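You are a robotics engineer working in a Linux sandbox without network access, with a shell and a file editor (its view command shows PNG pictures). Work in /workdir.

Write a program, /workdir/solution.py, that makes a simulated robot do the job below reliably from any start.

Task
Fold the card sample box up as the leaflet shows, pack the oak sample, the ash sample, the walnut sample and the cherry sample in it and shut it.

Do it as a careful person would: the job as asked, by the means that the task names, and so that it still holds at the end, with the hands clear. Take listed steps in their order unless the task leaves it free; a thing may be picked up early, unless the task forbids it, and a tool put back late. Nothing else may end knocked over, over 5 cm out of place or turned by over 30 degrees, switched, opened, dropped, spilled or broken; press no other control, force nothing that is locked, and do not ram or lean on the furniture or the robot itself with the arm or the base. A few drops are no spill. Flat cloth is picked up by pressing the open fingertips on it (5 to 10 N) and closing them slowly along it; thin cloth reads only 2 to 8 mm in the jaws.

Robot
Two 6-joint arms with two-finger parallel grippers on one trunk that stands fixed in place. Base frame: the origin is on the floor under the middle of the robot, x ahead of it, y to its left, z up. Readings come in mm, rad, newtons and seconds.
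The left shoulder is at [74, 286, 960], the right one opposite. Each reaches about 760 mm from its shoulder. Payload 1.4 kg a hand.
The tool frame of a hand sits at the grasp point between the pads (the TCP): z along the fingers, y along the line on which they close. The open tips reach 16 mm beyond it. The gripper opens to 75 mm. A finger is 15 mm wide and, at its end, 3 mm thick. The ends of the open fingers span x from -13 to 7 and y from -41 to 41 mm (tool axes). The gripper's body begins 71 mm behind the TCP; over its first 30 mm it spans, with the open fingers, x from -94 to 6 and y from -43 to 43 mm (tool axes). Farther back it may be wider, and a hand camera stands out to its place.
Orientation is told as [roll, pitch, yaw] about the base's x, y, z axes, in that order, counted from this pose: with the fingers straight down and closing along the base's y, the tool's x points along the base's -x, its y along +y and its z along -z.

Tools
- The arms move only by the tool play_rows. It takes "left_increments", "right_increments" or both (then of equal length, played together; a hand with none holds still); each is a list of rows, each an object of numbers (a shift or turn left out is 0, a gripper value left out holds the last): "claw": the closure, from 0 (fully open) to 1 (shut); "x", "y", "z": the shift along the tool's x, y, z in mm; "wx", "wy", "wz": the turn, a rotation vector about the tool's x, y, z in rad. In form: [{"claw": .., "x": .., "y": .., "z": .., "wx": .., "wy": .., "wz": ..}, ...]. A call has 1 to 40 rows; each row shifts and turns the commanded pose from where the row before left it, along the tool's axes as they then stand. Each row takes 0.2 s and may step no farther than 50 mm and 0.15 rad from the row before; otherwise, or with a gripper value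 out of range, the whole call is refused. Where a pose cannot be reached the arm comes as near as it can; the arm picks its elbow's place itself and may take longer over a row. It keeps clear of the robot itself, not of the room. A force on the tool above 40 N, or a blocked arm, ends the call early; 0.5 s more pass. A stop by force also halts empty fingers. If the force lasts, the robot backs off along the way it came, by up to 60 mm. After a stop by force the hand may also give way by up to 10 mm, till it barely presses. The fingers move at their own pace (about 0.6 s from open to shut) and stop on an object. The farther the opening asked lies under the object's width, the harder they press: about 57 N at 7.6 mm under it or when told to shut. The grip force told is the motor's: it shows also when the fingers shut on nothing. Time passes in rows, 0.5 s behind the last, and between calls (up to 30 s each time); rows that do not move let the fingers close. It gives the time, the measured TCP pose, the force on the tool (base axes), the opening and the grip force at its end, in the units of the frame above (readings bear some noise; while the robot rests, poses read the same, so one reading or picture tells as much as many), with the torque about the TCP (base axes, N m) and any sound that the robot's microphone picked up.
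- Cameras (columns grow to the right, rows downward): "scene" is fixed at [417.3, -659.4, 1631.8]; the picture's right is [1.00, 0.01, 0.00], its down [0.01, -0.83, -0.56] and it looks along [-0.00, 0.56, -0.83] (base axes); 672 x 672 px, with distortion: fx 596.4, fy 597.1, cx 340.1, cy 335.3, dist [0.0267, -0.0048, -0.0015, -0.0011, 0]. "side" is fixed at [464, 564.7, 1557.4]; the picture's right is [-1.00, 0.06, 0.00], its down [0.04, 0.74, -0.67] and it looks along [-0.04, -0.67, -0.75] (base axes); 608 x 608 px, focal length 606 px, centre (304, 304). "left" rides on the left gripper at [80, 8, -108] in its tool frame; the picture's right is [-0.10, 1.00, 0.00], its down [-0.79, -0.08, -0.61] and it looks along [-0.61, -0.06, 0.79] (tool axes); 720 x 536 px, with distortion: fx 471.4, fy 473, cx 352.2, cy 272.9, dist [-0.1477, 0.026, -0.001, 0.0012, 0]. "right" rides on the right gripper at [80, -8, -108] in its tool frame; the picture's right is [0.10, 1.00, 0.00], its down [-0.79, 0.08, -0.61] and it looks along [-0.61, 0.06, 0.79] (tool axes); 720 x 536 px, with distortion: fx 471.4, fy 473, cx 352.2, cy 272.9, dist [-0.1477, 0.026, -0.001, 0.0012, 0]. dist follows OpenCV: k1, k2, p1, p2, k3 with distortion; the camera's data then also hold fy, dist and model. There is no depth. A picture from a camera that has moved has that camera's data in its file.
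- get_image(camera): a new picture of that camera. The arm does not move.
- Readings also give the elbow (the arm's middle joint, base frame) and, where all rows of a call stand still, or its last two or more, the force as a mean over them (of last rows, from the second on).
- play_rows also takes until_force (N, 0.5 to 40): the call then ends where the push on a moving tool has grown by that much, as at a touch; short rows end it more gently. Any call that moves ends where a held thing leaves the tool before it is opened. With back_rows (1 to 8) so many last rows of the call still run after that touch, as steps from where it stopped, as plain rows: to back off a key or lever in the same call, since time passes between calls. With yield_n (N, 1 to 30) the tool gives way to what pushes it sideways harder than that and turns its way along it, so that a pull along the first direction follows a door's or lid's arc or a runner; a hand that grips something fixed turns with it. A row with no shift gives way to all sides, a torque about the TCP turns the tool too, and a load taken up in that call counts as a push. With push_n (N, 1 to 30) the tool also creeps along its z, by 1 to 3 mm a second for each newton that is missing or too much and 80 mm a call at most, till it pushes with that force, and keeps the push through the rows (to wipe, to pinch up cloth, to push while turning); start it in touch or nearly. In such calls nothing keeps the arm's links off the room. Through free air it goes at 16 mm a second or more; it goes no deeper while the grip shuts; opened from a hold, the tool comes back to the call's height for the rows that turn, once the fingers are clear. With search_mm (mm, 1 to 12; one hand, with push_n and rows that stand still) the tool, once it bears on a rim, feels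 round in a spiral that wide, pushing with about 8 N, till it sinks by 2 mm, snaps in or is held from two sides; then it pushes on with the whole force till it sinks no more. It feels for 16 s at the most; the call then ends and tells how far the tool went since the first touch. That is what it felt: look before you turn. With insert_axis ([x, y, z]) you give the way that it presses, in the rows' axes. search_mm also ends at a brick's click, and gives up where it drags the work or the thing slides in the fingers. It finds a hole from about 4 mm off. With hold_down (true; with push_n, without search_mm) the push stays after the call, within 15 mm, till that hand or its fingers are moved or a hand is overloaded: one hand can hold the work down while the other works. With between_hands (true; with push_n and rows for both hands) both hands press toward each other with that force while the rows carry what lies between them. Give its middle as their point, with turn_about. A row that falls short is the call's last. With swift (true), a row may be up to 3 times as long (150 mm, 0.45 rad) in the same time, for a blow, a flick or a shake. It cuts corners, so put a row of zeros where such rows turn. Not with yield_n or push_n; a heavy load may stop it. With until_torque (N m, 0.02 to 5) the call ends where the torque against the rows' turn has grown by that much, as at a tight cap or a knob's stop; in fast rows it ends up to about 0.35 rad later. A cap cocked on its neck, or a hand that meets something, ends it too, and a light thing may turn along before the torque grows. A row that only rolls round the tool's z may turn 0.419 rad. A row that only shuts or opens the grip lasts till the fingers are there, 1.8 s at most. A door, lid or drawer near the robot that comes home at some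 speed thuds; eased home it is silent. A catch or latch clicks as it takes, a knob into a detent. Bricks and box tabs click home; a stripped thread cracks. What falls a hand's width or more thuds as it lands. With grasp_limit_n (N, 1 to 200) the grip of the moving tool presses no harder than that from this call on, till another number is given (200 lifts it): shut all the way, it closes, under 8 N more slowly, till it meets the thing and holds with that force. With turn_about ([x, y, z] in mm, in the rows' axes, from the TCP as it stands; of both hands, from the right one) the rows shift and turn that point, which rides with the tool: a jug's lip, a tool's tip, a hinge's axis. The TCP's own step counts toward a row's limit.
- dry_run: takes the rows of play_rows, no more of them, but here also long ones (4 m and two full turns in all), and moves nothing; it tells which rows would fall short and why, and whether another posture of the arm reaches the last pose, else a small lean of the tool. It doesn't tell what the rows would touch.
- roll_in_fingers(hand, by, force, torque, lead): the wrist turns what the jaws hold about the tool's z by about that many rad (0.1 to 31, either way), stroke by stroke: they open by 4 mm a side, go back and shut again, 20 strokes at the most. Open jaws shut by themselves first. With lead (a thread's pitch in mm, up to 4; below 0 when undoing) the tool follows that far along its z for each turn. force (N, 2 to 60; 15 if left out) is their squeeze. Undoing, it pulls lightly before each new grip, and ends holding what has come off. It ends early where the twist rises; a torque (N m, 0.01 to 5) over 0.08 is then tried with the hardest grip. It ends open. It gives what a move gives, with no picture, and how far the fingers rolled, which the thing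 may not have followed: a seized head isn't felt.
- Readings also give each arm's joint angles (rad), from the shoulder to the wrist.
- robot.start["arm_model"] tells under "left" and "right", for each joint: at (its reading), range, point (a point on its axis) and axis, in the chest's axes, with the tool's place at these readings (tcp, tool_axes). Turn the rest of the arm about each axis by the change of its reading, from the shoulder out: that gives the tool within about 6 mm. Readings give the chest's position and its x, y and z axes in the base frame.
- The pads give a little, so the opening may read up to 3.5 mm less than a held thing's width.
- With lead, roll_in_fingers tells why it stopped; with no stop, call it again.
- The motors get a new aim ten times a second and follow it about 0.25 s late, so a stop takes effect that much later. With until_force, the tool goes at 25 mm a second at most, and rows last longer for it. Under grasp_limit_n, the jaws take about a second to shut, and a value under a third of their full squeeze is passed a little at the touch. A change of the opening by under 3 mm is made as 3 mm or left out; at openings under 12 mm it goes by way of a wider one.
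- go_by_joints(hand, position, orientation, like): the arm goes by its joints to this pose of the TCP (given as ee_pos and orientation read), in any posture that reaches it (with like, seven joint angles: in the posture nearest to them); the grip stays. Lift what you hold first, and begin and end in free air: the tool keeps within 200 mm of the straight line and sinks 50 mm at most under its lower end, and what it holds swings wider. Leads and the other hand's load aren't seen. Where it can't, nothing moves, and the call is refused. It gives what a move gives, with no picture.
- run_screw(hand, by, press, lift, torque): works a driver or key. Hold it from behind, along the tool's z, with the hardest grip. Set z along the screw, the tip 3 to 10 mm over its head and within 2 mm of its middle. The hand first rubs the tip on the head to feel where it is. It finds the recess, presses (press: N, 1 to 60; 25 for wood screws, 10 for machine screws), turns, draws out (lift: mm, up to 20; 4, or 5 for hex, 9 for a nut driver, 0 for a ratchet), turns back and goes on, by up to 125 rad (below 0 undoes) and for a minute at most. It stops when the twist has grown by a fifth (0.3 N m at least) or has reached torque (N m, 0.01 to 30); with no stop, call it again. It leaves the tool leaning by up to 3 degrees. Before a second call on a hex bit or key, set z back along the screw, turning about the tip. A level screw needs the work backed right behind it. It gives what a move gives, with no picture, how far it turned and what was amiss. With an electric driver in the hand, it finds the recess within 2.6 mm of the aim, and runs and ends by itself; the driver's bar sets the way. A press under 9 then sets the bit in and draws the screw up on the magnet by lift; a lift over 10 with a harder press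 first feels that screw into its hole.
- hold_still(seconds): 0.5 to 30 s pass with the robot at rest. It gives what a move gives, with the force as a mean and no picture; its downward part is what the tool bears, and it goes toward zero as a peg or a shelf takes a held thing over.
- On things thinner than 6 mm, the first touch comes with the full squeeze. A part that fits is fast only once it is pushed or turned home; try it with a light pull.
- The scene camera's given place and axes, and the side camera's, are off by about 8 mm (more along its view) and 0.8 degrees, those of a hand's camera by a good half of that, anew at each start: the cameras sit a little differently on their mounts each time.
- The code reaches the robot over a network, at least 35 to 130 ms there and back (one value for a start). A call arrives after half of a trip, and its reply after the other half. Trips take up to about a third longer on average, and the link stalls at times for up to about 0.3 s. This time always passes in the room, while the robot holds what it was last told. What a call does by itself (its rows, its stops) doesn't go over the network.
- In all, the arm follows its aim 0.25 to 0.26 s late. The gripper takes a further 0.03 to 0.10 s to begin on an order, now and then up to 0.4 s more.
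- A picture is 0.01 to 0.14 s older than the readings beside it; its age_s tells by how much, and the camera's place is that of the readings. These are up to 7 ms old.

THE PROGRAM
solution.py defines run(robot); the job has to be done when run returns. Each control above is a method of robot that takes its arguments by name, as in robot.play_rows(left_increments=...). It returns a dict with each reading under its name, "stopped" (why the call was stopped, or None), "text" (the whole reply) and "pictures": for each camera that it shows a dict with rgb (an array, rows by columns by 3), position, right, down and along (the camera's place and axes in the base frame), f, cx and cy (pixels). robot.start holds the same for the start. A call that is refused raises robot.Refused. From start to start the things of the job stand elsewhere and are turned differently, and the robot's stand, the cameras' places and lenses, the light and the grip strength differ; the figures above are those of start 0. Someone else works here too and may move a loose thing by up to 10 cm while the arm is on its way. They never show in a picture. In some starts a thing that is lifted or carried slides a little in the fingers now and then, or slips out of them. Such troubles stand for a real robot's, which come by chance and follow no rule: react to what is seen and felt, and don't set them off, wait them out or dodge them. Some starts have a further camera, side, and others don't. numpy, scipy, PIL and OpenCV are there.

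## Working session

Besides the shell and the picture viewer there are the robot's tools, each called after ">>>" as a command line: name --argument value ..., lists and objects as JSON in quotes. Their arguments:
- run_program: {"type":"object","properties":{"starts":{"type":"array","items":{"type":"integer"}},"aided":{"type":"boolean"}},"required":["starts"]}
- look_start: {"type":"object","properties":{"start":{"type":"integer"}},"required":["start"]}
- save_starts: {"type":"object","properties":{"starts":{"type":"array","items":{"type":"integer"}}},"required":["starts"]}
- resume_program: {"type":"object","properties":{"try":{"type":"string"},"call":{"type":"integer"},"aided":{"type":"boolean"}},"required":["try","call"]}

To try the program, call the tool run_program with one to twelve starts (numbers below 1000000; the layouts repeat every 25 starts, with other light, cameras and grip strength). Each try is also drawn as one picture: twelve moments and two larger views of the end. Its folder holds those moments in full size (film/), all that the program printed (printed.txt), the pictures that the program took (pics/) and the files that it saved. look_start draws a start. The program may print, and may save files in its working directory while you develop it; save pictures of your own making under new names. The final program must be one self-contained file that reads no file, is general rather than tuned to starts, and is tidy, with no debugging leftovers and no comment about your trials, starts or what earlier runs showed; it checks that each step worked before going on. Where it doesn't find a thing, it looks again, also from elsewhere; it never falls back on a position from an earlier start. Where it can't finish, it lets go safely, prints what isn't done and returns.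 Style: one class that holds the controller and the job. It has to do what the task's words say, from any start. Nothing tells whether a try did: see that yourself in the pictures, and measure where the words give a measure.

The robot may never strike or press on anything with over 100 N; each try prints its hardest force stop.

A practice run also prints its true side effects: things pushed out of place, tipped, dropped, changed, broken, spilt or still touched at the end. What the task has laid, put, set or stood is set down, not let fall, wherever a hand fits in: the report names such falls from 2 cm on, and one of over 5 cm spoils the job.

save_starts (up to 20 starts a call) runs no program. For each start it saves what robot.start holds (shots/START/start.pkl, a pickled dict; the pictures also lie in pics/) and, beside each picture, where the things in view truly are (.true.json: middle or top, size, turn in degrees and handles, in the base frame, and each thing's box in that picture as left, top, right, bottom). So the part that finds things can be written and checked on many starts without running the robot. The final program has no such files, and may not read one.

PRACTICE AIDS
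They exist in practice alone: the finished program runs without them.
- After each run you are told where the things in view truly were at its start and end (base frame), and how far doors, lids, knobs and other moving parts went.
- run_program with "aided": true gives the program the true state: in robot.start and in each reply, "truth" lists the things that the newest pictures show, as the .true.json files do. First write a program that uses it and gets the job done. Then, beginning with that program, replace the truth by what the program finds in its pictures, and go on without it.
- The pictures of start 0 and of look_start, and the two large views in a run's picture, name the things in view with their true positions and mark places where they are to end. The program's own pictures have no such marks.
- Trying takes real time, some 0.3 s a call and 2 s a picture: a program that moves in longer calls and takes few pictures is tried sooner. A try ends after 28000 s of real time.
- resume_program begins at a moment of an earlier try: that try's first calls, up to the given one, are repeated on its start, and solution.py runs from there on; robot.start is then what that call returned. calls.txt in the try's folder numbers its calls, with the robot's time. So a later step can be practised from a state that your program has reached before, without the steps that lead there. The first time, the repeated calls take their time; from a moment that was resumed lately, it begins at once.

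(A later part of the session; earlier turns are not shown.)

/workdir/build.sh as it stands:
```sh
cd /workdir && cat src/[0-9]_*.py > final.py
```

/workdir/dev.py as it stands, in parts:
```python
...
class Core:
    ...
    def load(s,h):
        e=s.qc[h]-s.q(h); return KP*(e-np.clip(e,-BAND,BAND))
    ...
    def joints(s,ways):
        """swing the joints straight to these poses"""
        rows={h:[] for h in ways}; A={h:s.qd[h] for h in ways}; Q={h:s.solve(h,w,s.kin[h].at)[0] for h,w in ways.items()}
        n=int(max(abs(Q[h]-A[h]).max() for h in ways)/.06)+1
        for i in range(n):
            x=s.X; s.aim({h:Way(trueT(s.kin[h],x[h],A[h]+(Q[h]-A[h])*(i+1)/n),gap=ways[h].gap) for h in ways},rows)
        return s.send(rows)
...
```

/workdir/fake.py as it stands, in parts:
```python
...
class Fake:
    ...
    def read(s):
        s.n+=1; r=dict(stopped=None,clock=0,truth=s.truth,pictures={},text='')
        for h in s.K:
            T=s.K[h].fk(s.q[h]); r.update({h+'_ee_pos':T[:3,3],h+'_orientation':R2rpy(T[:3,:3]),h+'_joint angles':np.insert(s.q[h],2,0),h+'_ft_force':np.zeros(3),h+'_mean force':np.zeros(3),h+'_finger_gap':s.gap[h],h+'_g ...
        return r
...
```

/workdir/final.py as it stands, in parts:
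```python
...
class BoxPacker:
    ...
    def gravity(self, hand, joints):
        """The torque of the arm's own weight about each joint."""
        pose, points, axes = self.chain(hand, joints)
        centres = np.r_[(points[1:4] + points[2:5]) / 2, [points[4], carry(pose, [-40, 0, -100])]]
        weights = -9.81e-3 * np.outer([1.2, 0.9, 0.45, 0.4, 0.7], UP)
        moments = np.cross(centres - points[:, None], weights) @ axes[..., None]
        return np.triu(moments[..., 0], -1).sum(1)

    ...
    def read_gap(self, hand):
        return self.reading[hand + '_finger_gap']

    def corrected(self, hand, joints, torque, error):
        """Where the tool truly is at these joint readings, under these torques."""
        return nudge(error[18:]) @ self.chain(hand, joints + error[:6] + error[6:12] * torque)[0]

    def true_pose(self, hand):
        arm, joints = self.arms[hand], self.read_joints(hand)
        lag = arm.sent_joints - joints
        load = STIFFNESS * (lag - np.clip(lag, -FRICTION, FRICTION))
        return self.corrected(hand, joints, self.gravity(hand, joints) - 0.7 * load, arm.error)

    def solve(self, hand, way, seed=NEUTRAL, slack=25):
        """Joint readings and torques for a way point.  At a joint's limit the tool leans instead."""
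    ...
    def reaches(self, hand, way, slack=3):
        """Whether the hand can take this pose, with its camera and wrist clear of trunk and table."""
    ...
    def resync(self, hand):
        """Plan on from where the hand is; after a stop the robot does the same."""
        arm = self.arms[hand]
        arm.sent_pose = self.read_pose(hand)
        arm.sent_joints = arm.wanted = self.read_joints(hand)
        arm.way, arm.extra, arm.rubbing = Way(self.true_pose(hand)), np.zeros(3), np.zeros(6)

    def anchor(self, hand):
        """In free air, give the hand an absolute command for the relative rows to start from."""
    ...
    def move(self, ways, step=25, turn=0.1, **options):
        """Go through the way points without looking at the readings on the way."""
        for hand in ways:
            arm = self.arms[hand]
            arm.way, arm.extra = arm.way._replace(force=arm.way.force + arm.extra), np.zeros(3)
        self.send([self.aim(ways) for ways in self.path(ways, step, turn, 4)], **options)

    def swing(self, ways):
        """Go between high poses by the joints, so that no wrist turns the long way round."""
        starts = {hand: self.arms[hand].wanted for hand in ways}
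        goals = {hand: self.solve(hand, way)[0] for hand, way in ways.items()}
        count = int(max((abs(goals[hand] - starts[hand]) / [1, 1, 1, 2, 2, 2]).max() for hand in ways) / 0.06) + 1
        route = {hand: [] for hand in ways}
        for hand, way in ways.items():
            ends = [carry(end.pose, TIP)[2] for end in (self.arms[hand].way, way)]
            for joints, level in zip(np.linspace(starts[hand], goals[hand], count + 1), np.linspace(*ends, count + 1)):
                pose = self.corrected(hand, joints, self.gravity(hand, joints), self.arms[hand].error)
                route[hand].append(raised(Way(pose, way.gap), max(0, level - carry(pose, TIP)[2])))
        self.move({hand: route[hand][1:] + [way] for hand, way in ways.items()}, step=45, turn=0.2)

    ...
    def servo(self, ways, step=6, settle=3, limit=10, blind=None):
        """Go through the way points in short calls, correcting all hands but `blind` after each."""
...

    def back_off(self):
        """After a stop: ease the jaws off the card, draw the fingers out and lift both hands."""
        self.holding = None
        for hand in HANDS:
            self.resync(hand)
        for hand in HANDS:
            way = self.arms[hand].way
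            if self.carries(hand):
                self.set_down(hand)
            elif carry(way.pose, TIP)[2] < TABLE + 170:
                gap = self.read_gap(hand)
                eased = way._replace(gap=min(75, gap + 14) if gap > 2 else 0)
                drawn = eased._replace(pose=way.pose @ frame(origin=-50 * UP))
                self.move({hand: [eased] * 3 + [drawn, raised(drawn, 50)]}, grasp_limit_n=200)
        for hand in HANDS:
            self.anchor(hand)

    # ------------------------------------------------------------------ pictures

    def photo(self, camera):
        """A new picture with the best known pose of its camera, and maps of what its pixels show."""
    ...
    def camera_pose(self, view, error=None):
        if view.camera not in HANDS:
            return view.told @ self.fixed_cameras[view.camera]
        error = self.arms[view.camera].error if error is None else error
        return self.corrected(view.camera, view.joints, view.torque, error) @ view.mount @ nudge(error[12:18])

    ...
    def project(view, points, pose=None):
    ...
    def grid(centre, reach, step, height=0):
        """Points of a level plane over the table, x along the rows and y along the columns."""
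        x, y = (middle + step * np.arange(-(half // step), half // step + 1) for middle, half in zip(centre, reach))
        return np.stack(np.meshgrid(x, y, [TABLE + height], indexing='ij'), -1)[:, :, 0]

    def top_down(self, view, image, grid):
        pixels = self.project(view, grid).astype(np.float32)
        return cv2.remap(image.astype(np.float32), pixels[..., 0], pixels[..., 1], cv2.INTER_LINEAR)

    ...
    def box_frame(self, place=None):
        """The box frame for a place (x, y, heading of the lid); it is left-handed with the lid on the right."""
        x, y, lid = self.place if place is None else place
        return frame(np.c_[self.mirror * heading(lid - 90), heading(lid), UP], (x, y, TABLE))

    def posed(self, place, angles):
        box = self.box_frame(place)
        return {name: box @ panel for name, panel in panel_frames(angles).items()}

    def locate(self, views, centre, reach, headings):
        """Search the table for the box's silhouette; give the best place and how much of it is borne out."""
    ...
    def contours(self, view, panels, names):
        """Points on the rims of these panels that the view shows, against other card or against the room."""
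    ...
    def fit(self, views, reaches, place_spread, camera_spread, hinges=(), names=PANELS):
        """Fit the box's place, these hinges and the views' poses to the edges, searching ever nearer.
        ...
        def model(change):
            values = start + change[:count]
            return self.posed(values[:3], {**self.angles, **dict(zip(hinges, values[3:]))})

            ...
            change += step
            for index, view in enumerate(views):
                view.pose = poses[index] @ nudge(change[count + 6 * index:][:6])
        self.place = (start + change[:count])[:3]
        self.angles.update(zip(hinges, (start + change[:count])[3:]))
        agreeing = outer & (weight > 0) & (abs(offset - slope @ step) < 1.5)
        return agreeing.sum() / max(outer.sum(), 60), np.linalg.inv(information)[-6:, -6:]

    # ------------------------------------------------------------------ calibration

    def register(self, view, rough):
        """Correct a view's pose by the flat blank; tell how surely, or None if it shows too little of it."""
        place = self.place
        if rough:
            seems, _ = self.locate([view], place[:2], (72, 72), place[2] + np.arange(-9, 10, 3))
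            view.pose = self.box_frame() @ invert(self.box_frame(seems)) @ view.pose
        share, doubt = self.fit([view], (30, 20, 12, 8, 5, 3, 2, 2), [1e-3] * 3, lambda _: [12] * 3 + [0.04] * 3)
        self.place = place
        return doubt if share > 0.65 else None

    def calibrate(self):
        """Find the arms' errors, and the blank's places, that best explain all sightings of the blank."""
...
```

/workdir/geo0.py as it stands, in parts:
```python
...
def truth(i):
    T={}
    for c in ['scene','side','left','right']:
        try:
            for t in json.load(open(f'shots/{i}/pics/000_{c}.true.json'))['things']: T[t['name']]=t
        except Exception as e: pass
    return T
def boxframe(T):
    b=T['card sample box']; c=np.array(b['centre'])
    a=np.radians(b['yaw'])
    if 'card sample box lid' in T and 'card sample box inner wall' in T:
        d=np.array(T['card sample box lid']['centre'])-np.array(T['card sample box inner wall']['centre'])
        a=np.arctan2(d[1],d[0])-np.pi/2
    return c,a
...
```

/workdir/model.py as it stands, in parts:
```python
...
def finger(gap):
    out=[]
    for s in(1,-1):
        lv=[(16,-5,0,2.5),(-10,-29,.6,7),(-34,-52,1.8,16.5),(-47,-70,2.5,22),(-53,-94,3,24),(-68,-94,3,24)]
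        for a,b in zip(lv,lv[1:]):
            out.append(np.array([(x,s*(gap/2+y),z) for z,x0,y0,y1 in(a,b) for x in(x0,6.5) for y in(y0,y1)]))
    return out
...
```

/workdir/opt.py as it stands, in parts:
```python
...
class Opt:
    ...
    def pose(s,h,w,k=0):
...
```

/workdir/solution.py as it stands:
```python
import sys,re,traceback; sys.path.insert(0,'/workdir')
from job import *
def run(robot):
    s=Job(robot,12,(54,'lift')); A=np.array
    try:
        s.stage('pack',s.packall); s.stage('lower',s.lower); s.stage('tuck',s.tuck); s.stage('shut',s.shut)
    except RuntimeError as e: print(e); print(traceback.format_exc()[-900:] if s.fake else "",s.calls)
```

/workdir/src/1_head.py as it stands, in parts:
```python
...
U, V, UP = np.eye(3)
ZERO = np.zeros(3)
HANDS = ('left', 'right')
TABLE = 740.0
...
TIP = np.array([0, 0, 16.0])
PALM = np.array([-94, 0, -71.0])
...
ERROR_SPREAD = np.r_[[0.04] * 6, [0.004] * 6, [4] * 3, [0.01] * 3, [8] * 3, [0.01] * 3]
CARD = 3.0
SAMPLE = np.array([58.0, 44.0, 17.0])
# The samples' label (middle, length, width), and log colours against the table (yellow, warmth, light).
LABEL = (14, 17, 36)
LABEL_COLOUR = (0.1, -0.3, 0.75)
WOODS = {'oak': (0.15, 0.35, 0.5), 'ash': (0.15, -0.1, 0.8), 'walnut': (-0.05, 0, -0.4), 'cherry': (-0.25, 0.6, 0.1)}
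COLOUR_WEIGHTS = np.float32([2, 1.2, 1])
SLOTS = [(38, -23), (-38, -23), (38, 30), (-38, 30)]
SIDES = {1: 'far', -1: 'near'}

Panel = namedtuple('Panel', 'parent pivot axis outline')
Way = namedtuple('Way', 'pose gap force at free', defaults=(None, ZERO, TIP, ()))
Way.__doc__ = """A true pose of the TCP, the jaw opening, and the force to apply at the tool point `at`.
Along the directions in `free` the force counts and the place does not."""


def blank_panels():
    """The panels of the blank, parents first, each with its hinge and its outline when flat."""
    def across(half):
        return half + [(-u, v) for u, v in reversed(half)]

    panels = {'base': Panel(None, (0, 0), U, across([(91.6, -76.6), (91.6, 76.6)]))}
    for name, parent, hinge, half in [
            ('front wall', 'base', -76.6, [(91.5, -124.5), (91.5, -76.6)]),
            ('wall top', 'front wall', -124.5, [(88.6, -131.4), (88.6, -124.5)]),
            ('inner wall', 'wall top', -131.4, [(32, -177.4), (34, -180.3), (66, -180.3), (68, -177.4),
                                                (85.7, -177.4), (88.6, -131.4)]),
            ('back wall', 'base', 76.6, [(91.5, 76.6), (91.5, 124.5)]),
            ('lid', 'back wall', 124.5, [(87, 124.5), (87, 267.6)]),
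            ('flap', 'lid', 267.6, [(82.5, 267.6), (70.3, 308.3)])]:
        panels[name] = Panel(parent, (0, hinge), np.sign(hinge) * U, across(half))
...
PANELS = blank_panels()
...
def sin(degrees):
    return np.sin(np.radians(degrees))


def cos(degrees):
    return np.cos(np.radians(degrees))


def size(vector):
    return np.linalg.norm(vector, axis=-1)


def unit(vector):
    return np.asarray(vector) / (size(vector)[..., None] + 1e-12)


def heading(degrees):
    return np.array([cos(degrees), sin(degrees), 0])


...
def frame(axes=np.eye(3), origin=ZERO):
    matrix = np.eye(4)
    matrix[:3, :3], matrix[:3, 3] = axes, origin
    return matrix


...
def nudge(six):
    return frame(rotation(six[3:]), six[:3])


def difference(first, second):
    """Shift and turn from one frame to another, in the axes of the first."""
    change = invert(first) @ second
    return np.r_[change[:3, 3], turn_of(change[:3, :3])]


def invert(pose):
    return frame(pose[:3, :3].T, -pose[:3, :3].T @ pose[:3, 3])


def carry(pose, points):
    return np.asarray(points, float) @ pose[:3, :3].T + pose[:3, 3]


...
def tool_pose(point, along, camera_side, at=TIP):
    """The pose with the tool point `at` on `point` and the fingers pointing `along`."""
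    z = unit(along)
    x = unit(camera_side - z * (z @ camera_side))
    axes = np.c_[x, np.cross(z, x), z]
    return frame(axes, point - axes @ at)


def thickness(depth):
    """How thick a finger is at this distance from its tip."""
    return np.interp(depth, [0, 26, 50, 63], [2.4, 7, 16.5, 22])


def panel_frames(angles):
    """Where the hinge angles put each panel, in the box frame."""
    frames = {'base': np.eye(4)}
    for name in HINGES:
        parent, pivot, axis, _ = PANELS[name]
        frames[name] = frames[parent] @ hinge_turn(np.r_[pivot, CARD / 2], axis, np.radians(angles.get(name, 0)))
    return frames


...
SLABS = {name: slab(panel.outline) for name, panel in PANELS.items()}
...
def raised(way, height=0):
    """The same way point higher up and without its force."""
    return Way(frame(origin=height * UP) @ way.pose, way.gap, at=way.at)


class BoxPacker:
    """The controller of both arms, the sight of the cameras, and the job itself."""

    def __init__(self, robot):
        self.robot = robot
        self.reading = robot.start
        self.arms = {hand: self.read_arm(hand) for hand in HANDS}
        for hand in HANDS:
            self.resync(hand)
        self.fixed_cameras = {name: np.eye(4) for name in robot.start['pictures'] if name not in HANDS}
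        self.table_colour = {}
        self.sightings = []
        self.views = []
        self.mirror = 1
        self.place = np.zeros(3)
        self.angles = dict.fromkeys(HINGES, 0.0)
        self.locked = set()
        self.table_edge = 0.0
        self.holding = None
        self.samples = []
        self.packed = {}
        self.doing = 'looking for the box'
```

```bash
cd /workdir && cat > src/5_spot.py <<'E'

    # ------------------------------------------------------------------ seeing the samples

    def match_sample(self, view, wood, centre, reach, step, headings, height):
        """Match a drawing of a sample to a view; give the best score and place (x, y, heading of its label)."""
        picture = self.top_down(view, view.colour * COLOUR_WEIGHTS, self.grid(centre, [reach + 42] * 2, step, height))
        cells, places = self.grid((0, 0), (42, 42), step)[..., :2], self.grid(centre, (reach, reach), step)
        slant = (view.pose[:2, 3] - centre) * SAMPLE[2] / (view.pose[2, 3] - TABLE)
        best = (-1, None)
        for angle in headings:
            axes = np.array([heading(angle)[:2], heading(angle + 90)[:2]]).T

            def patch(middle, sides):
                depth = (np.divide(sides, 2) - abs((cells - middle) @ axes)).min(-1, keepdims=True)
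                return np.clip(depth / max(step, 2) + 0.5, 0, 1)

            face, label = patch(0, SAMPLE[:2]), patch(LABEL[0] * axes[:, 0], LABEL[1:])
            block = np.max([face, patch(slant / 2, SAMPLE[:2]), patch(slant, SAMPLE[:2])], 0)
            drawing = (block - label) * WOODS[wood] + label * LABEL_COLOUR + (block - face) * (0, 0, -0.5)
            score = cv2.matchTemplate(picture, np.float32(drawing * COLOUR_WEIGHTS), cv2.TM_CCOEFF_NORMED)
            cell = np.unravel_index(score.argmax(), score.shape)
            if score[cell] > best[0]:
                best = score[cell], np.r_[places[cell][:2], angle]
        return best

    def spot(self, view, wood, centre, reach=126, height=SAMPLE[2]):
        """Search a view for a sample around this place, first coarsely and then finely."""
        score, place = self.match_sample(view, wood, centre, reach, 3, range(0, 360, 15), height)
        for step, turns in ((2, range(-12, 13, 4)), (1, range(-3, 4))):
            if score > 0.45:
                score, place = self.match_sample(view, wood, place[:2], 4 * step, step, place[2] + turns, height)
        return score, place
E
python3 - <<'E'
s=open('/workdir/src/1_head.py').read()
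s=s.replace("LABEL = (14, 17, 36)","LABEL = (14, 17, 37)").replace("(0.1, -0.3, 0.75)","(0.12, -0.27, 0.74)")
import re
s=re.sub(r"WOODS = .*\n","WOODS = {'oak': (0.2, 0.23, 0.44), 'ash': (0.19, -0.09, 0.76),\n         'walnut': (-0.06, 0.12, -0.29), 'cherry': (-0.18, 0.48, -0.1)}\n",s)
open('/workdir/src/1_head.py','w').write(s)
E
sh build.sh; cat > t3.py <<'E'
import pickle,time,numpy as np,geo0,cv2,sys
from final import *
np.set_printoptions(precision=2,suppress=True,linewidth=170); cv2.setNumThreads(1)
class R:
    def get_image(s,camera): return dict(pictures=s.start['pictures'])
def one(i):
    r=R(); r.start=pickle.load(open(f'shots/{i}/start.pkl','rb')); s=BoxPacker(r); T=geo0.truth(i); o='%2d'%i; t0=time.time(); V=[s.photo(c) for c in r.start['pictures']]
    c,a=geo0.boxframe(T)
    p,sc=s.locate([v for v in V if v.camera=='scene'],np.array([450,-50]),(160,300),range(0,360,6)); o+=' box %.2f %d,%d,%d'%(sc,p[0]-c[0],p[1]-c[1],(p[2]-np.degrees(a)+90)%360-180); t1=time.time()
    for w in WOODS:
        t=T[w+' sample']; good=[];bad=0
        for v in V:
            b=0
            for x in(370,620):
                for y in range(-550,600,225):
                    sc,p=s.spot(v,w,(x,y)); d=size(p[:2]-t['centre'][:2])
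                    if d<50 and abs((p[2]-t['yaw']+270)%360-180)<15: b=max(b,sc)
                    elif d>50: bad=max(bad,sc)
            good.append(b)
        o+=' | '+','.join('%d'%(100*g) for g in good)+' x%d'%(100*bad)
    return o+' t%.0f %.0f'%(t1-t0,time.time()-t1)
from multiprocessing import Pool
for o in Pool(2).imap(one,range(25)): print(o)
E
OMP_NUM_THREADS=1 python3 t3.py
```

```text
 0 box 0.86 -13,3,0 | 90,0,89,81 x76 | 94,89,0,88 x77 | 83,0,91,92 x60 | 86,0,0,89 x78 t0 16
 1 box 0.63 -13,-39,0 | 91,0,0,78 x79 | 94,84,0,80 x76 | 80,84,75,84 x75 | 0,0,64,84 x73 t0 16
 2 box 0.90 -19,-12,2 | 86,0,0,0 x77 | 78,84,0,0 x72 | 87,0,92,91 x58 | 82,0,89,90 x77 t0 15
 3 box 0.74 -2,13,3 | 90,0,0,87 x77 | 89,78,0,84 x73 | 0,0,91,80 x79 | 0,0,87,85 x71 t0 16
 4 box 0.91 15,20,0 | 91,0,50,81 x80 | 89,91,0,57 x78 | 52,50,89,90 x78 | 84,0,0,85 x85 t0 16
 5 box 0.74 17,16,3 | 86,0,0,81 x79 | 81,0,83,84 x62 | 94,0,76,89 x80 | 92,0,0,87 x79 t0 16
 6 box 0.81 23,-3,0 | 90,0,0,90 x80 | 93,88,0,89 x79 | 0,0,87,85 x79 | 86,0,90,85 x50 t0 15
 7 box 0.67 -21,-7,3 | 92,78,0,84 x80 | 94,68,0,83 x76 | 83,0,72,87 x81 | 86,0,77,82 x61 t0 16
 8 box 0.86 -12,-12,-1 | 81,0,0,0 x75 | 80,57,0,0 x71 | 86,0,89,80 x79 | 88,0,0,80 x76 t0 15
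 9 box 0.51 28,-24,1 | 0,0,0,74 x86 | 0,0,0,79 x87 | 89,0,75,85 x81 | 85,0,86,84 x74 t0 15
10 box 0.81 3,-24,2 | 0,41,0,87 x78 | 88,0,0,89 x69 | 93,0,0,85 x80 | 92,0,88,84 x78 t0 15
11 box 0.87 6,-19,-2 | 89,76,0,89 x79 | 92,0,0,92 x72 | 92,0,0,0 x74 | 92,0,0,84 x50 t0 15
12 box 0.87 -3,14,-2 | 79,81,0,90 x52 | 83,87,0,93 x72 | 86,0,90,0 x79 | 87,0,62,83 x77 t0 16
13 box 0.91 3,2,0 | 0,0,0,84 x65 | 0,82,0,68 x71 | 89,0,89,89 x78 | 85,0,0,85 x77 t0 15
14 box 0.88 8,-9,-2 | 85,0,0,82 x74 | 0,0,0,80 x68 | 92,0,0,84 x60 | 91,0,0,86 x71 t0 15
15 box 0.73 -4,31,-1 | 0,89,0,92 x82 | 0,0,0,92 x77 | 92,0,81,0 x80 | 92,0,79,0 x76 t0 15
16 box 0.87 -7,-14,0 | 92,88,0,88 x80 | 90,0,0,90 x76 | 87,61,84,82 x64 | 88,62,0,83 x74 t0 15
17 box 0.87 1,-22,-2 | 82,0,0,0 x77 | 82,84,0,0 x63 | 83,0,68,89 x75 | 84,0,83,0 x75 t0 14
18 box 0.92 10,8,0 | 86,0,0,92 x60 | 0,0,0,93 x69 | 88,86,0,70 x78 | 90,0,0,86 x75 t0 14
19 box 0.87 -5,-19,2 | 80,0,0,0 x77 | 80,53,0,85 x61 | 84,0,89,92 x75 | 83,0,55,91 x77 t0 14
20 box 0.65 5,-13,0 | 92,56,0,87 x77 | 90,0,0,89 x78 | 92,0,74,87 x79 | 85,0,59,82 x80 t0 15
21 box 0.91 11,11,0 | 86,0,0,87 x81 | 0,90,0,84 x75 | 92,0,92,88 x60 | 92,0,90,84 x48 t0 14
22 box 0.92 4,-23,0 | 76,0,0,89 x77 | 83,0,12,0 x73 | 89,0,0,92 x76 | 84,0,60,89 x78 t0 15
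23 box 0.84 1,-8,-1 | 86,0,0,86 x80 | 89,90,0,87 x75 | 92,0,79,84 x80 | 91,0,87,85 x79 t0 15
24 box 0.82 -2,0,-3 | 75,90,0,80 x80 | 79,92,0,89 x71 | 93,0,90,84 x79 | 92,0,57,81 x76 t0 15
```

```bash
cd /workdir && python3 - <<'E'
s=open('/workdir/src/5_spot.py').read()
s=s.replace("""        best = (-1, None)
""","""        tint = (cv2.medianBlur(picture, 5) / COLOUR_WEIGHTS)[42 // step:-(42 // step), 42 // step:-(42 // step)]
        alike = (abs(tint - WOODS[wood]) < (0.08, 0.16, 0.9)).all(-1)
        best = (-1, None)
""").replace("cv2.TM_CCOEFF_NORMED)","cv2.TM_CCOEFF_NORMED) * alike")
open('/workdir/src/5_spot.py','w').write(s)
s=open('/workdir/t3.py').read()
s=s.replace("elif d>50: bad=max(bad,sc)","elif d>50 and sc>bad: bad=sc; wh=(v.camera[:2],int(p[0]),int(p[1]))").replace("""' x%d'%(100*bad)""","""(' x%d%s'%(100*bad,wh if bad>.68 else '') if bad>.55 else '')""").replace("o+=' box %.2f %d,%d,%d'%(sc,p[0]-c[0],p[1]-c[1],(p[2]-np.degrees(a)+90)%360-180);","").replace("+' t%.0f %.0f'%(t1-t0,time.time()-t1)","")
open('/workdir/t3.py','w').write(s)
E
sh build.sh; OMP_NUM_THREADS=1 python3 t3.py
```

```text
 0 | 90,0,89,81 | 94,84,0,88 x74('le', 530, -328) | 83,0,91,92 x59 | 86,0,0,89
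 1 | 91,0,0,78 | 94,84,0,80 x71('sc', 567, -411) | 80,84,75,84 x64 | 0,0,0,84
 2 | 86,0,0,0 | 78,84,0,0 x72('ri', 586, -112) | 87,0,92,91 | 82,0,89,90
 3 | 90,0,0,87 | 89,78,0,84 x69('sc', 591, -370) | 0,0,91,80 x69('le', 494, 443) | 0,0,87,85
 4 | 91,0,0,81 | 89,91,0,57 x64 | 52,50,89,90 x75('sc', 541, 604) | 84,0,0,85 x85('le', 461, 556)
 5 | 86,0,0,81 | 81,0,83,84 x60 | 94,0,76,89 x72('si', 634, 279) | 92,0,0,87
 6 | 90,0,0,90 | 93,88,0,89 x73('sc', 613, -337) | 0,0,87,85 x69('sc', 379, 375) | 86,0,90,85
 7 | 92,78,0,84 | 94,68,0,83 x72('sc', 430, -444) | 83,0,72,87 x67 | 86,0,77,82
 8 | 81,0,0,0 | 80,57,0,0 x71('ri', 616, 43) | 86,0,89,80 x75('sc', 620, 356) | 88,0,0,80
 9 | 0,0,0,74 x86('sc', 626, -459) | 0,0,0,79 x82('sc', 531, -440) | 89,0,75,85 x72('le', 528, 193) | 85,0,86,84
10 | 0,0,0,87 | 88,0,0,89 x68('si', 414, -376) | 93,0,0,84 x76('si', 466, 339) | 92,0,88,84
11 | 89,76,0,89 | 92,16,0,92 x72('si', 356, -466) | 92,0,0,0 x70('si', 569, 125) | 92,0,0,84
12 | 79,81,0,90 | 83,87,0,93 x59 | 86,0,90,0 x71('sc', 486, 250) | 87,0,62,83
13 | 0,0,0,84 | 0,82,0,68 x71('ri', 556, 3) | 89,0,89,89 x75('sc', 652, 310) | 85,0,0,85
14 | 85,0,0,82 | 0,0,0,80 x68('le', 385, 123) | 92,0,0,84 x59 | 91,0,0,86 x66
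15 | 0,89,0,92 x82('sc', 334, -192) | 0,0,0,92 x65 | 92,0,81,0 x65 | 92,0,79,0
16 | 92,88,0,88 | 90,0,0,90 x68('sc', 387, -479) | 87,61,84,82 x61 | 88,62,0,83
17 | 82,0,0,0 | 82,84,0,0 x63 | 83,0,69,89 x64 | 84,0,83,0
18 | 86,0,0,92 | 0,0,0,93 x69('le', 563, 13) | 88,86,0,70 x72('si', 688, 238) | 90,0,0,86
19 | 80,23,0,0 | 80,52,0,85 x61 | 84,0,89,92 x57 | 83,0,55,91
20 | 92,56,0,87 | 90,0,0,85 x71('si', 460, -612) | 92,0,74,87 x78('sc', 547, 295) | 85,0,59,79
21 | 86,0,0,87 x76('le', 570, -370) | 0,90,0,84 x72('sc', 615, -406) | 92,0,92,88 x60 | 92,0,90,84
22 | 76,0,0,89 | 83,0,0,0 x68('si', 285, -372) | 89,0,0,92 x66 | 84,0,60,89
23 | 86,0,0,86 | 89,90,0,87 x72('sc', 625, -437) | 92,0,79,84 x73('si', 505, 342) | 91,0,87,85
24 | 75,90,0,80 | 79,92,0,89 x64 | 93,0,90,84 x76('si', 472, 450) | 92,0,0,80
```

```bash
cd /workdir && python3 - <<'E'
s=open('/workdir/src/5_spot.py').read()
s=s.replace("""        best = (-1, None)
""","""        for other, place in self.samples.items():
            alike &= (other == wood) | (size(places[..., :2] - place[:2]) > 35)
        best = (-1, None)
""")
open('/workdir/src/5_spot.py','w').write(s)
s=open('/workdir/src/1_head.py').read()
s=s.replace("self.samples = []","self.samples = {}")
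open('/workdir/src/1_head.py','w').write(s)
E
sh build.sh; cat > t4.py <<'E'
import pickle,numpy as np,cv2,model,lib
from final import *
np.set_printoptions(precision=2,suppress=True,linewidth=170)
class R:
    def get_image(s,camera): return dict(pictures=s.start['pictures'])
r=R(); r.start=pickle.load(open('shots/12/start.pkl','rb')); s=BoxPacker(r); s.place=np.array([385,-115,93.]); B=s.box_frame(); P=s.posed(s.place,{}); rng=np.random.default_rng(0)
def way(p): return Way(tool_pose(carry(B,p[:3]),B[:3,:3]@np.r_[p[3:5],-1],B[:3,:3]@heading(p[5])))
work={'right':[(60,-20,5,.1,0,90),(-70,-20,5,0,0,270),(0,-140,5,0,-.2,180),(119,-113,30,.05,.05,150),(-119,-113,30,0,.05,125),(-68,-170,5,0,.8,180),(-68,-67,25,-.5,0,180),(30,0,7,.14,0,180),(0,-80,40,0,.3,180),(60,-330,5,.2,0,180)],
'left':[(80,211,5,.2,0,90),(-80,211,5,0,0,90),(0,280,5,0,.2,180),(119,113,30,.1,-.13,213),(-119,113,30,0,-.27,207),(0,300,5,0,-.9,180),(30,30,7,.32,0,180),(0,0,55,0,-.5,180),(90,235,30,0,-.5,90),(60,440,5,.2,0,180)]}
for h in HANDS:
    v=s.photo(h); E=s.arms[h].error; sg=1 if h=='left' else -1; fin=np.concatenate(model.finger(75)).reshape(2,-1,3)
    def jac(f): return np.array([f(E+1e-3*d) for d in np.diag(ERROR_SPREAD)]).T/1e-3
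    A=[]
    for p in work[h]:
        q=s.solve(h,way(np.array(p,float)))[0]; g=s.gravity(h,q); t0=carry(s.corrected(h,q,g,E),TIP); J=jac(lambda e:carry(s.corrected(h,q,g,e),TIP)-t0)
        A.append(np.c_[J,-np.c_[U,V,np.cross(UP,t0-B[:3,3])*np.pi/180]*[15,15,2]])
    C=[]
    while len(C)<500:
        p=np.array([rng.integers(-11,11)*10,(rng.integers(6,32) if sg>0 else rng.integers(-20,4))*10,rng.choice([40,70,100]),rng.integers(-4,5)/10,rng.integers(-5,6)/10,rng.choice([90,120,150,180,210,240,270])]); w=way(p)
        if not s.reaches(h,w,1) or not s.reaches(h,raised(w,70),10) or sg*p[4]>.31: continue
        v.joints=s.solve(h,w)[0]; v.torque=s.gravity(h,v.joints); v.pose=s.camera_pose(v)
        if abs(v.joints[5])>1.8: continue
        rim=s.contours(v,P,PANELS); m=np.zeros((536,720),np.uint8)
        for f in fin: cv2.fillConvexPoly(m,cv2.convexHull(np.int32(s.project(v,f[f[:,2]>-55],v.mount))),1)
        ok=rim.outer&(m[np.int32(rim.pixels[:,1]),np.int32(rim.pixels[:,0])]==0)
        if ok.sum()<80: continue
        pts=carry(B,rim.local); S=np.array([((s.project(v,pts,v.pose@nudge(1e-4*d))-rim.pixels)*rim.normals).sum(1)[ok]/1e-4 for d in np.eye(6)]).T
        doubt=np.linalg.inv(S.T@S*.6+np.diag(1/np.array([12]*3+[.04]*3)**2))+np.diag([.6]*3+[.002]*3)**2
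        J=jac(lambda e:difference(v.pose,s.camera_pose(v,e))); K=np.array([-difference(v.pose,s.box_frame(s.place+1e-3*d)@invert(B)@v.pose) for d in np.diag([15,15,2])]).T/1e-3
        J=np.c_[J,K]; C.append((p,J.T@np.linalg.inv(doubt)@J,ok.sum()))
    I=np.eye(27); A=np.array(A); cost=lambda I:np.einsum('nij,jk,nik->i',A,np.linalg.inv(I),A)/len(A); used=[]
    for k in range(11):
        c=min((c for c in C if all(abs(c[0][5]-u[5])>20 or size(c[0][:3]-u[:3])>70 or size(c[0][3:5]-u[3:5])>.35 for u in used)),key=lambda c:cost(I+c[1])@[1,1,2]); I=I+c[1]; used.append(c[0]); print(h,c[0].tolist(),c[2],np.sqrt(cost(I)))
E
OMP_NUM_THREADS=1 python3 t4.py
```

```text
left [60.0, 190.0, 40.0, -0.1, -0.5, 120.0] 148 [5.96 5.02 5.02]
left [-30.0, 280.0, 40.0, 0.3, 0.3, 150.0] 99 [3.83 2.8  3.3 ]
left [10.0, 60.0, 70.0, -0.3, -0.2, 240.0] 107 [1.4  1.45 1.86]
left [-90.0, 150.0, 40.0, 0.4, -0.5, 210.0] 154 [0.94 0.94 1.23]
left [-40.0, 310.0, 40.0, -0.4, -0.3, 180.0] 127 [0.76 0.78 1.  ]
left [-70.0, 60.0, 100.0, 0.4, 0.3, 120.0] 142 [0.65 0.67 0.89]
left [70.0, 280.0, 40.0, -0.4, -0.5, 120.0] 209 [0.61 0.62 0.8 ]
left [20.0, 280.0, 100.0, 0.4, -0.5, 90.0] 216 [0.53 0.58 0.73]
left [-60.0, 310.0, 70.0, -0.2, 0.3, 90.0] 100 [0.5  0.54 0.68]
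left [-100.0, 100.0, 70.0, 0.3, 0.2, 210.0] 139 [0.48 0.52 0.64]
left [50.0, 90.0, 100.0, -0.4, -0.5, 210.0] 106 [0.47 0.51 0.61]
right [60.0, -130.0, 40.0, -0.2, 0.3, 270.0] 191 [5.77 5.18 4.58]
right [-30.0, -150.0, 40.0, 0.4, -0.3, 210.0] 95 [2.44 2.81 3.43]
right [-50.0, -20.0, 70.0, -0.4, 0.5, 180.0] 138 [1.31 1.29 1.29]
right [10.0, 30.0, 100.0, 0.4, -0.3, 210.0] 80 [0.95 1.02 1.1 ]
right [-80.0, -40.0, 40.0, 0.4, 0.3, 90.0] 91 [0.75 0.79 1.  ]
right [-110.0, -180.0, 100.0, 0.4, 0.3, 270.0] 224 [0.63 0.68 0.9 ]
right [-20.0, -200.0, 40.0, -0.3, 0.5, 210.0] 219 [0.57 0.63 0.8 ]
right [-80.0, 30.0, 100.0, -0.3, -0.3, 120.0] 96 [0.53 0.57 0.75]
right [-100.0, -60.0, 100.0, 0.4, -0.3, 270.0] 110 [0.51 0.55 0.7 ]
right [10.0, -170.0, 70.0, -0.4, 0.4, 270.0] 208 [0.49 0.53 0.66]
right [-50.0, -180.0, 70.0, 0.4, 0.5, 210.0] 163 [0.48 0.51 0.62]
```

```bash
cd /workdir && cut -c1-175 runs/050_start12/printed.txt | head -24; grep -n "stage" runs/04[6-9]_start12/solution.py runs/050_start12/solution.py | cut -c1-260; grep -h "ears\|stage" runs/045_start12/solution.py | cut -c1-330; grep -h "upright\|free\|rolled" runs/045_start12/printed.txt | sed 's/|.*| box/box/' | cut -c1-130
```

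```text
  ( stopped in row 1 (right hand): the held thing left the tool; )
  | l e[2,1,-1] F[1.4,-0.7,-13.5] w[1,-1,-14] g0 | r e[-1,2,1] F[0.1,-1.4,-3.5] w[0,-1,-3] g26 | box [0,0,1] 5  fw=90 iw=122 lbe=83 lfe=90 ls=85 rbe=81 rfe=90 rs=85 wt=15
  | l e[0,0,-1] F[-0.7,-0.1,-10.8] w[-1,-1,-14] g0 | r e[0,1,6] F[-1.3,-0.7,-5.3] w[-2,-1,-6] g26 | box [0,0,1] 5  fw=90 iw=126 lbe=83 lfe=90 ls=86 rbe=81 rfe=90 rs=86 wt=17
  | l e[0,0,-1] F[-0.7,-0.1,-10.8] w[-1,-1,-14] g0 | r e[-2,0,4] F[-1.4,-0.2,-27.0] w[0,0,-24] g26 | box [0,0,1] 5  fw=90 iw=126 lbe=83 lfe=90 ls=86 rbe=81 rfe=90 rs=86 wt=17
== palm done, call 405 
  | r e[-2,6,6] F[-0.7,-2.4,-28.4] w[0,0,-24] g19 | box [0,0,1] 5  fw=90 iw=128 lbe=83 lfe=90 ls=87 rbe=81 rfe=90 rs=87 wt=25
  | r e[-1,5,7] F[-0.5,-2.4,-28.3] w[0,0,-24] g13 | box [0,0,1] 5  fw=90 iw=126 lbe=83 lfe=90 ls=87 rbe=81 rfe=90 rs=87 wt=40
  | r e[-1,2,7] F[-0.8,-0.9,-27.7] w[0,0,-24] g9 | box [0,0,1] 5  fw=91 iw=124 lbe=83 lfe=90 ls=88 rbe=81 rfe=90 rs=88 wt=53
  | r e[-2,-1,4] F[-1.1,0.2,-26.7] w[0,0,-24] g18 | box [0,0,1] 5  fw=90 iw=102 lbe=83 lfe=90 ls=88 rbe=81 rfe=90 rs=88 wt=71
  | r e[-1,-3,4] F[-1.3,0.8,-27.2] w[0,0,-24] g22 | box [0,0,1] 5  fw=90 iw=103 lbe=83 lfe=90 ls=88 rbe=81 rfe=90 rs=88 wt=70
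  | r e[0,0,6] F[-0.9,-0.6,-27.6] w[0,0,-24] g14 | box [0,0,1] 5  fw=89 iw=96 lbe=83 lfe=90 ls=88 rbe=81 rfe=90 rs=88 wt=74
  | r e[-1,-3,5] F[-1.1,0.4,-26.9] w[0,0,-24] g18 | box [0,0,1] 5  fw=89 iw=96 lbe=83 lfe=90 ls=88 rbe=81 rfe=90 rs=88 wt=74
  | r e[0,2,6] F[-0.9,-1.3,-28.3] w[0,0,-24] g13 | box [0,0,1] 5  fw=89 iw=99 lbe=83 lfe=90 ls=88 rbe=81 rfe=90 rs=88 wt=73
  | r e[-1,0,6] F[-1.0,-0.3,-27.2] w[0,0,-24] g16 | box [0,0,1] 5  fw=89 iw=99 lbe=83 lfe=90 ls=88 rbe=81 rfe=90 rs=88 wt=73
  | r e[0,3,6] F[-0.7,-1.9,-28.3] w[0,0,-24] g9 | box [0,0,1] 5  fw=90 iw=110 lbe=83 lfe=90 ls=88 rbe=81 rfe=90 rs=88 wt=70
  | r e[-1,1,4] F[-1.0,-0.4,-26.4] w[0,0,-24] g14 | box [0,0,1] 5  fw=90 iw=92 lbe=83 lfe=90 ls=89 rbe=81 rfe=90 rs=89 wt=88
  | r e[0,3,4] F[-0.8,-1.8,-27.9] w[0,0,-24] g9 | box [0,0,1] 4  fw=90 iw=91 lbe=83 lfe=90 ls=89 rbe=81 rfe=90 rs=89 wt=89
rolled |  | box [0,0,2] 4  fw=89 iw=90 lfe=90 lff=17 llw=20 rfe=90 rlw=16 wt=90
== click done, call 422 
runs/046_start12/solution.py:6:        s.stage('hook',s.hook)
runs/047_start12/solution.py:6:        s.stage('hook',s.hook); s.stage('click',s.click)
runs/048_start12/solution.py:6:        s.stage('palm',s.palm)
runs/049_start12/solution.py:6:        s.stage('palm',s.palm)
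runs/050_start12/solution.py:6:        s.stage('palm',s.palm); s.stage('click',s.click)
        s.stage('far',s.side,1)
        s.stage('near',s.side,-1)
        s.stage('bears',s.ears,1,[[-10,-46,.16,.43,226],[.1,-.13,213],[0,-.27,207]])
        s.stage('fears',s.ears,-1,[[4,42,.11,-.45,172],[0.05,.05,150],[0,.05,125]])
        s.stage('roll',s.roll)
 free box [-1,0,1] 4  ls=16 rbe=-7 rfe=-7 rs=82
 free box [1,0,1] 4  lbe=-23 lfe=-23 ls=84 rbe=-7 rlw=16 rs=82
 free box [0,0,1] 4  iw=22 lfe=-23 ls=84 rbe=82 rfe=-7 rlw=16 rs=75
 free box [0,1,1] 4  iw=22 lbe=83 lfe=-23 llw=20 ls=78 rfe=-7 rs=75
 free box [0,-1,1] 4  iw=22 lbe=83 ls=78 rbe=82 rfe=79 rs=76
 free box [0,0,1] 4  iw=22 lbe=83 lfe=74 ls=71 rbe=82 rs=76
 upright box [0,0,1] 5  lbe=83 lfe=74 ls=92 rbe=82 rfe=79 rs=76
 free box [0,0,1] 5  lbe=83 lfe=74 ls=85 rbe=82 rfe=79 rs=76
 upright box [0,0,1] 5  lbe=83 lfe=74 ls=85 rbe=82 rfe=79 rs=92
 free box [1,-1,1] 5  lbe=83 lfe=74 ls=85 rbe=82 rfe=79 rs=82
rolled box [0,0,2] 5  fw=53 iw=74 lfe=83 lff=17 llw=20 rfe=82 rlw=16 wt=7
```

```bash
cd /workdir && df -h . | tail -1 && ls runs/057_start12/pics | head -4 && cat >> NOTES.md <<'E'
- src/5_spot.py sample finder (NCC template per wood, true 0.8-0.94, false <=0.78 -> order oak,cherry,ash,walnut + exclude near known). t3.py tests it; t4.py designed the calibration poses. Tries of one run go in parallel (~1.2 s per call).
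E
python3 - <<'E'
s=open('/workdir/src/1_head.py').read()
s=s.replace("""WOODS = {'oak': (0.2, 0.23, 0.44), 'ash': (0.19, -0.09, 0.76),
         'walnut': (-0.06, 0.12, -0.29), 'cherry': (-0.18, 0.48, -0.1)}""","""WOODS = {'oak': (0.2, 0.23, 0.44), 'cherry': (-0.18, 0.48, -0.1),
         'ash': (0.19, -0.09, 0.76), 'walnut': (-0.06, 0.12, -0.29)}""")
s=s.replace("""SLOTS = [(38, -23), (-38, -23), (38, 30), (-38, 30)]
SIDES = {1: 'far', -1: 'near'}
""","""SIDES = {1: 'far', -1: 'near'}

# Where the left hand looks over the table from (x, y, heading of its camera side); the right one mirrors it.
LOOKOUTS = [(300, 420, 180), (330, 230, 150), (300, 540, 200)]

# Stances in the box frame (u, v, z, lean along u, lean along v, heading of the camera side),
# first for the hand at the front of the box, then for the hand at its lid.
WATCH = [(-45, -175, 180, 0, 0.18, 270), (-45, 295, 180, 0, -0.12, 90)]
SIGHTS = [
    [(60, -130, 50, -0.2, 0.3, 270), (-30, -150, 50, 0.4, -0.3, 210), (-50, -20, 70, -0.4, 0.5, 180),
     (10, 30, 100, 0.4, -0.3, 210), (-80, -40, 50, 0.4, 0.3, 90), (-110, -180, 100, 0.4, 0.3, 270),
     (-20, -200, 50, -0.3, 0.5, 210), (-80, 30, 100, -0.3, -0.3, 120), (10, -170, 70, -0.4, 0.4, 270)],
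    [(60, 190, 50, -0.1, -0.5, 120), (-30, 280, 50, 0.3, 0.3, 150), (10, 60, 70, -0.3, -0.2, 240),
     (-90, 150, 50, 0.4, -0.5, 210), (-40, 310, 50, -0.4, -0.3, 180), (20, 280, 100, 0.4, -0.5, 90),
     (-70, 60, 100, 0.4, 0.3, 120), (70, 280, 50, -0.4, -0.5, 120), (-60, 310, 70, -0.2, 0.3, 90)]]

# The edges that get folded: a point of the hinge, the way to the edge and its length, the camera side.
Flap = namedtuple('Flap', 'hinge outward length side')
FLAPS = {'far side': Flap((91.6, -20), U, 47.8, V), 'near side': Flap((-91.6, -26), -U, 47.8, -V),
         'far wing': Flap((87, 211), U, 40, V), 'near wing': Flap((-87, 211), -U, 40, V),
         'inner wall': Flap((0, -128), -V, 49.4, -U), 'flap': Flap((0, 267.6), V, 40.7, -U)}
""")
s=s.replace("""        self.place = np.zeros(3)
""","""        self.front, self.rear = HANDS
        self.place = self.home = np.zeros(3)
""").replace("""        self.holding = None
""","""        self.holder = None
        self.way_back = {}
""").replace("        self.views = []\n","").replace("self.packed = {}","self.packed = set()").replace("""        self.reading = robot.start
""","""        self.troubles = (RuntimeError, robot.Refused)
        self.reading = robot.start
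""")
s=s.replace("""class BoxPacker:""","""def tip_of(way):
    return carry(way.pose, TIP)


def at_least(way, level):
    \"\"\"The same way point with its tip no lower than this level.\"\"\"
    return raised(way, max(0, level - tip_of(way)[2]))


def wrap(degrees):
    return (degrees + 180) % 360 - 180


class BoxPacker:""")
open('/workdir/src/1_head.py','w').write(s)
s=open('/workdir/src/2_arm.py').read()
s=s.replace("ends = [carry(end.pose, TIP)[2] for end in (self.arms[hand].way, way)]","ends = tip_of(self.arms[hand].way)[2], tip_of(way)[2]")
s=s.replace("raised(Way(pose, way.gap), max(0, level - carry(pose, TIP)[2]))","at_least(Way(pose, way.gap), level)")
i=s.index("    def back_off")
s=s[:i]+'''    def back_off(self):
        """After a stop: put a carried sample back, ease the jaws, draw the fingers out and lift both hands."""
        for hand in HANDS:
            self.resync(hand)
        for hand in sorted(HANDS, key=lambda hand: hand == self.holder):
            way_back = self.way_back.pop(hand, None)
            if way_back and self.read_gap(hand) > 30:
                self.travel(hand, raised(way_back, 30))
                self.servo({hand: way_back})
            way, gap = self.arms[hand].way, self.read_gap(hand)
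            if tip_of(way)[2] < TABLE + 170:
                eased = way._replace(gap=min(75, gap + 14) if gap > 2 else 0)
                drawn = eased._replace(pose=way.pose @ frame(origin=-50 * UP))
                self.move({hand: [eased] * 3 + [drawn, raised(drawn, 50)]}, grasp_limit_n=200)
        self.holder = None
        for hand in HANDS:
            self.anchor(hand)
'''
open('/workdir/src/2_arm.py','w').write(s)
s=open('/workdir/src/3_sight.py').read()
i=s.index("\n    # ------------------------------------------------------------------ calibration") if "------ calibration" in s else None
print(i)
E
cat > src/6_survey.py <<'E'

    # ------------------------------------------------------------------ getting about

    def way(self, point, along=-UP, side=-U, gap=None, force=ZERO, pad=None, free=(), place=None):
        """A way point from box coordinates.  With `pad`, the point is the end of the pad on that side."""
        box, at = self.box_frame(place), TIP
        axes = box[:3, :3]
        pose = tool_pose(carry(box, point), axes @ along, axes @ side, ZERO)
        if pad is not None:
            at = TIP + (np.clip(-100 * pose[2, 0], -5, 6.5), np.sign(pose[:3, 1] @ axes @ pad) * gap / 2, 0)
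        return Way(pose @ frame(origin=-at), gap, axes @ force, at, [axes @ direction for direction in free])

    def stance(self, u, v, z, lean_u, lean_v, side, **more):
        return self.way((u, v, z), (lean_u, lean_v, -1), heading(side), **more)

    def shifted(self, way, along_v, height):
        return raised(way._replace(pose=frame(origin=along_v * heading(self.place[2])) @ way.pose), height)

    def corners(self, place=None):
        panels = self.posed(self.place if place is None else place, self.angles)
        return np.concatenate([carry(pose, SLABS[name].corners) for name, pose in panels.items()])

    def travel(self, hand, way):
        """Go to a hover pose: up, over whatever of the box stands in between, and down."""
        start, corners = self.arms[hand].way, self.corners()
        route = np.linspace(tip_of(start), tip_of(way), 20)
        near = size(corners[:, None, :2] - route[:, :2]).min(1) < 120
        level = corners[near, 2].max(initial=TABLE + SAMPLE[2]) + 35
        if tip_of(start)[2] < level:
            self.move({hand: at_least(start, level)})
        self.swing({hand: at_least(way, level)})
        if tip_of(way)[2] < level:
            self.move({hand: way})

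    def retire(self, hand):
        """Take a hand to its own end of the box, from where its camera sees the whole of it."""
        goal = self.stance(*WATCH[hand == self.rear], gap=0, place=self.home)
        if abs(self.arms[hand].way.pose - goal.pose).max() > 0.01:
            self.travel(hand, goal._replace(gap=None))
            self.move({hand: goal})

    @staticmethod
    def lookout(hand, x, y, side):
        sign = 1 if hand == 'left' else -1
        return Way(tool_pose(np.array([x, sign * y, TABLE + 250]), -UP, heading(sign * side)), 75)

    def look_out(self, lookout):
        """Take both hands to a lookout, and a picture with each of the fixed cameras."""
        for hand in HANDS:
            self.travel(hand, self.lookout(hand, *lookout))
        return [self.photo(camera) for camera in self.fixed_cameras]

    def look(self, hinges=()):
        """Take new pictures of the box from both ends and fit the model to them."""
        for hand in HANDS:
            self.retire(hand)
        self.track([self.photo(camera) for camera in (*HANDS, 'scene')], hinges)

    def track(self, views, hinges):
        pass

    # ------------------------------------------------------------------ the survey

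    def find_blank(self):
        for lookout in LOOKOUTS:
            found = [self.locate([view], np.array([450, 0]), (200, 360), range(0, 360, 6)) + (view,)
                     for view in self.look_out(lookout)]
            self.place, score, view = max(found, key=lambda match: match[1])
            if score > 0.6:
                self.fit([view], (8, 5, 3, 2), (10, 10, 5), lambda _: [1e-3] * 3 + [1e-6] * 3)
                return
        raise RuntimeError('the blank is nowhere to be seen')

    def sight_blank(self, count, lift):
        """Calibrate all cameras and both arms on the flat blank, and start again if it is moved meanwhile."""
        for _ in range(3):
            self.find_blank()
            before, sightings = self.place, []
            for hand, stances in zip((self.front, self.rear), SIGHTS):
                for stance in stances[:count]:
                    self.travel(hand, raised(self.stance(*stance, gap=75, place=self.home), lift))
                    view = self.photo(hand)
                    doubt = self.register(view)
                    if doubt is not None:
                        sightings.append(SimpleNamespace(view=view, doubt=doubt, round=len(self.sightings), place=before,
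                                                         seen=invert(self.box_frame()) @ view.pose))
                self.travel(hand, self.lookout(hand, *LOOKOUTS[0]))
            self.find_blank()
            if size(self.place[:2] - before[:2]) < 8 and abs(wrap(self.place[2] - before[2])) < 2:
                self.sightings += sightings
                if all(sum(seen.view.camera == hand for seen in self.sightings) >= 4 for hand in HANDS):
                    self.calibrate()
                    for view in self.look_out(LOOKOUTS[0]):
                        if self.register(view) is not None:
                            self.fixed_cameras[view.camera] = invert(view.told) @ view.pose
                    return
            count += 3
        raise RuntimeError('the hand cameras do not see the blank well enough')

    def find_table_edge(self):
        """The x of the table's near edge, from the pictures that were taken over the table."""
        grid, votes = self.grid((260, 0), (110, 450), 2), 0
        for view in (sighting.view for sighting in self.sightings if sighting.view.pose[0, 3] > 300):
            table, floor = (self.top_down(view, image, grid) for image in (view.card < -0.3, view.colour[..., 1] < -0.3))
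            votes = votes + (table[3:] * floor[:-3]).sum(1)
        return grid[np.argmax(gaussian_filter1d(votes, 1)), 0, 0] + 3

    def survey(self):
        """Find the blank and choose its working place: its near edges lie well on or well off the table."""
        for hand in HANDS:
            self.anchor(hand)
        self.find_blank()
        self.mirror = 1 if sin(self.place[2]) > 0 else -1
        self.rear, self.front = HANDS[::self.mirror]
        self.home = np.array([390.0, -115 * self.mirror, 93 * self.mirror])
        self.sight_blank(6, 70)
        edge = self.table_edge = self.find_table_edge()
        self.home[0] = max(385, edge + 159) if edge < 247 else np.clip(385, edge + 85, edge + 125)
        self.find_samples(WOODS)

    def find_samples(self, woods):
        """Search the whole table for these samples, from one lookout after the other."""
        tiles = [(x, y) for x in (370, 620) for y in range(-560, 600, 224)]
        for wood in woods:
            self.samples.pop(wood, None)
        for lookout in LOOKOUTS:
            views = self.look_out(lookout) + [self.photo(hand) for hand in HANDS]
            for wood in (wood for wood in woods if wood not in self.samples):
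                score, place = max((self.spot(view, wood, tile) for view in views for tile in tiles),
                                   key=lambda match: match[0])
                if score > 0.77:
                    self.samples[wood] = place
            if all(wood in self.samples for wood in woods):
                return
        raise RuntimeError('a sample is nowhere to be seen')
E
cat > src/7_samples.py <<'E'

    # ------------------------------------------------------------------ handling the samples

    @staticmethod
    def grasp(place, turn, lean, height=0, gap=None):
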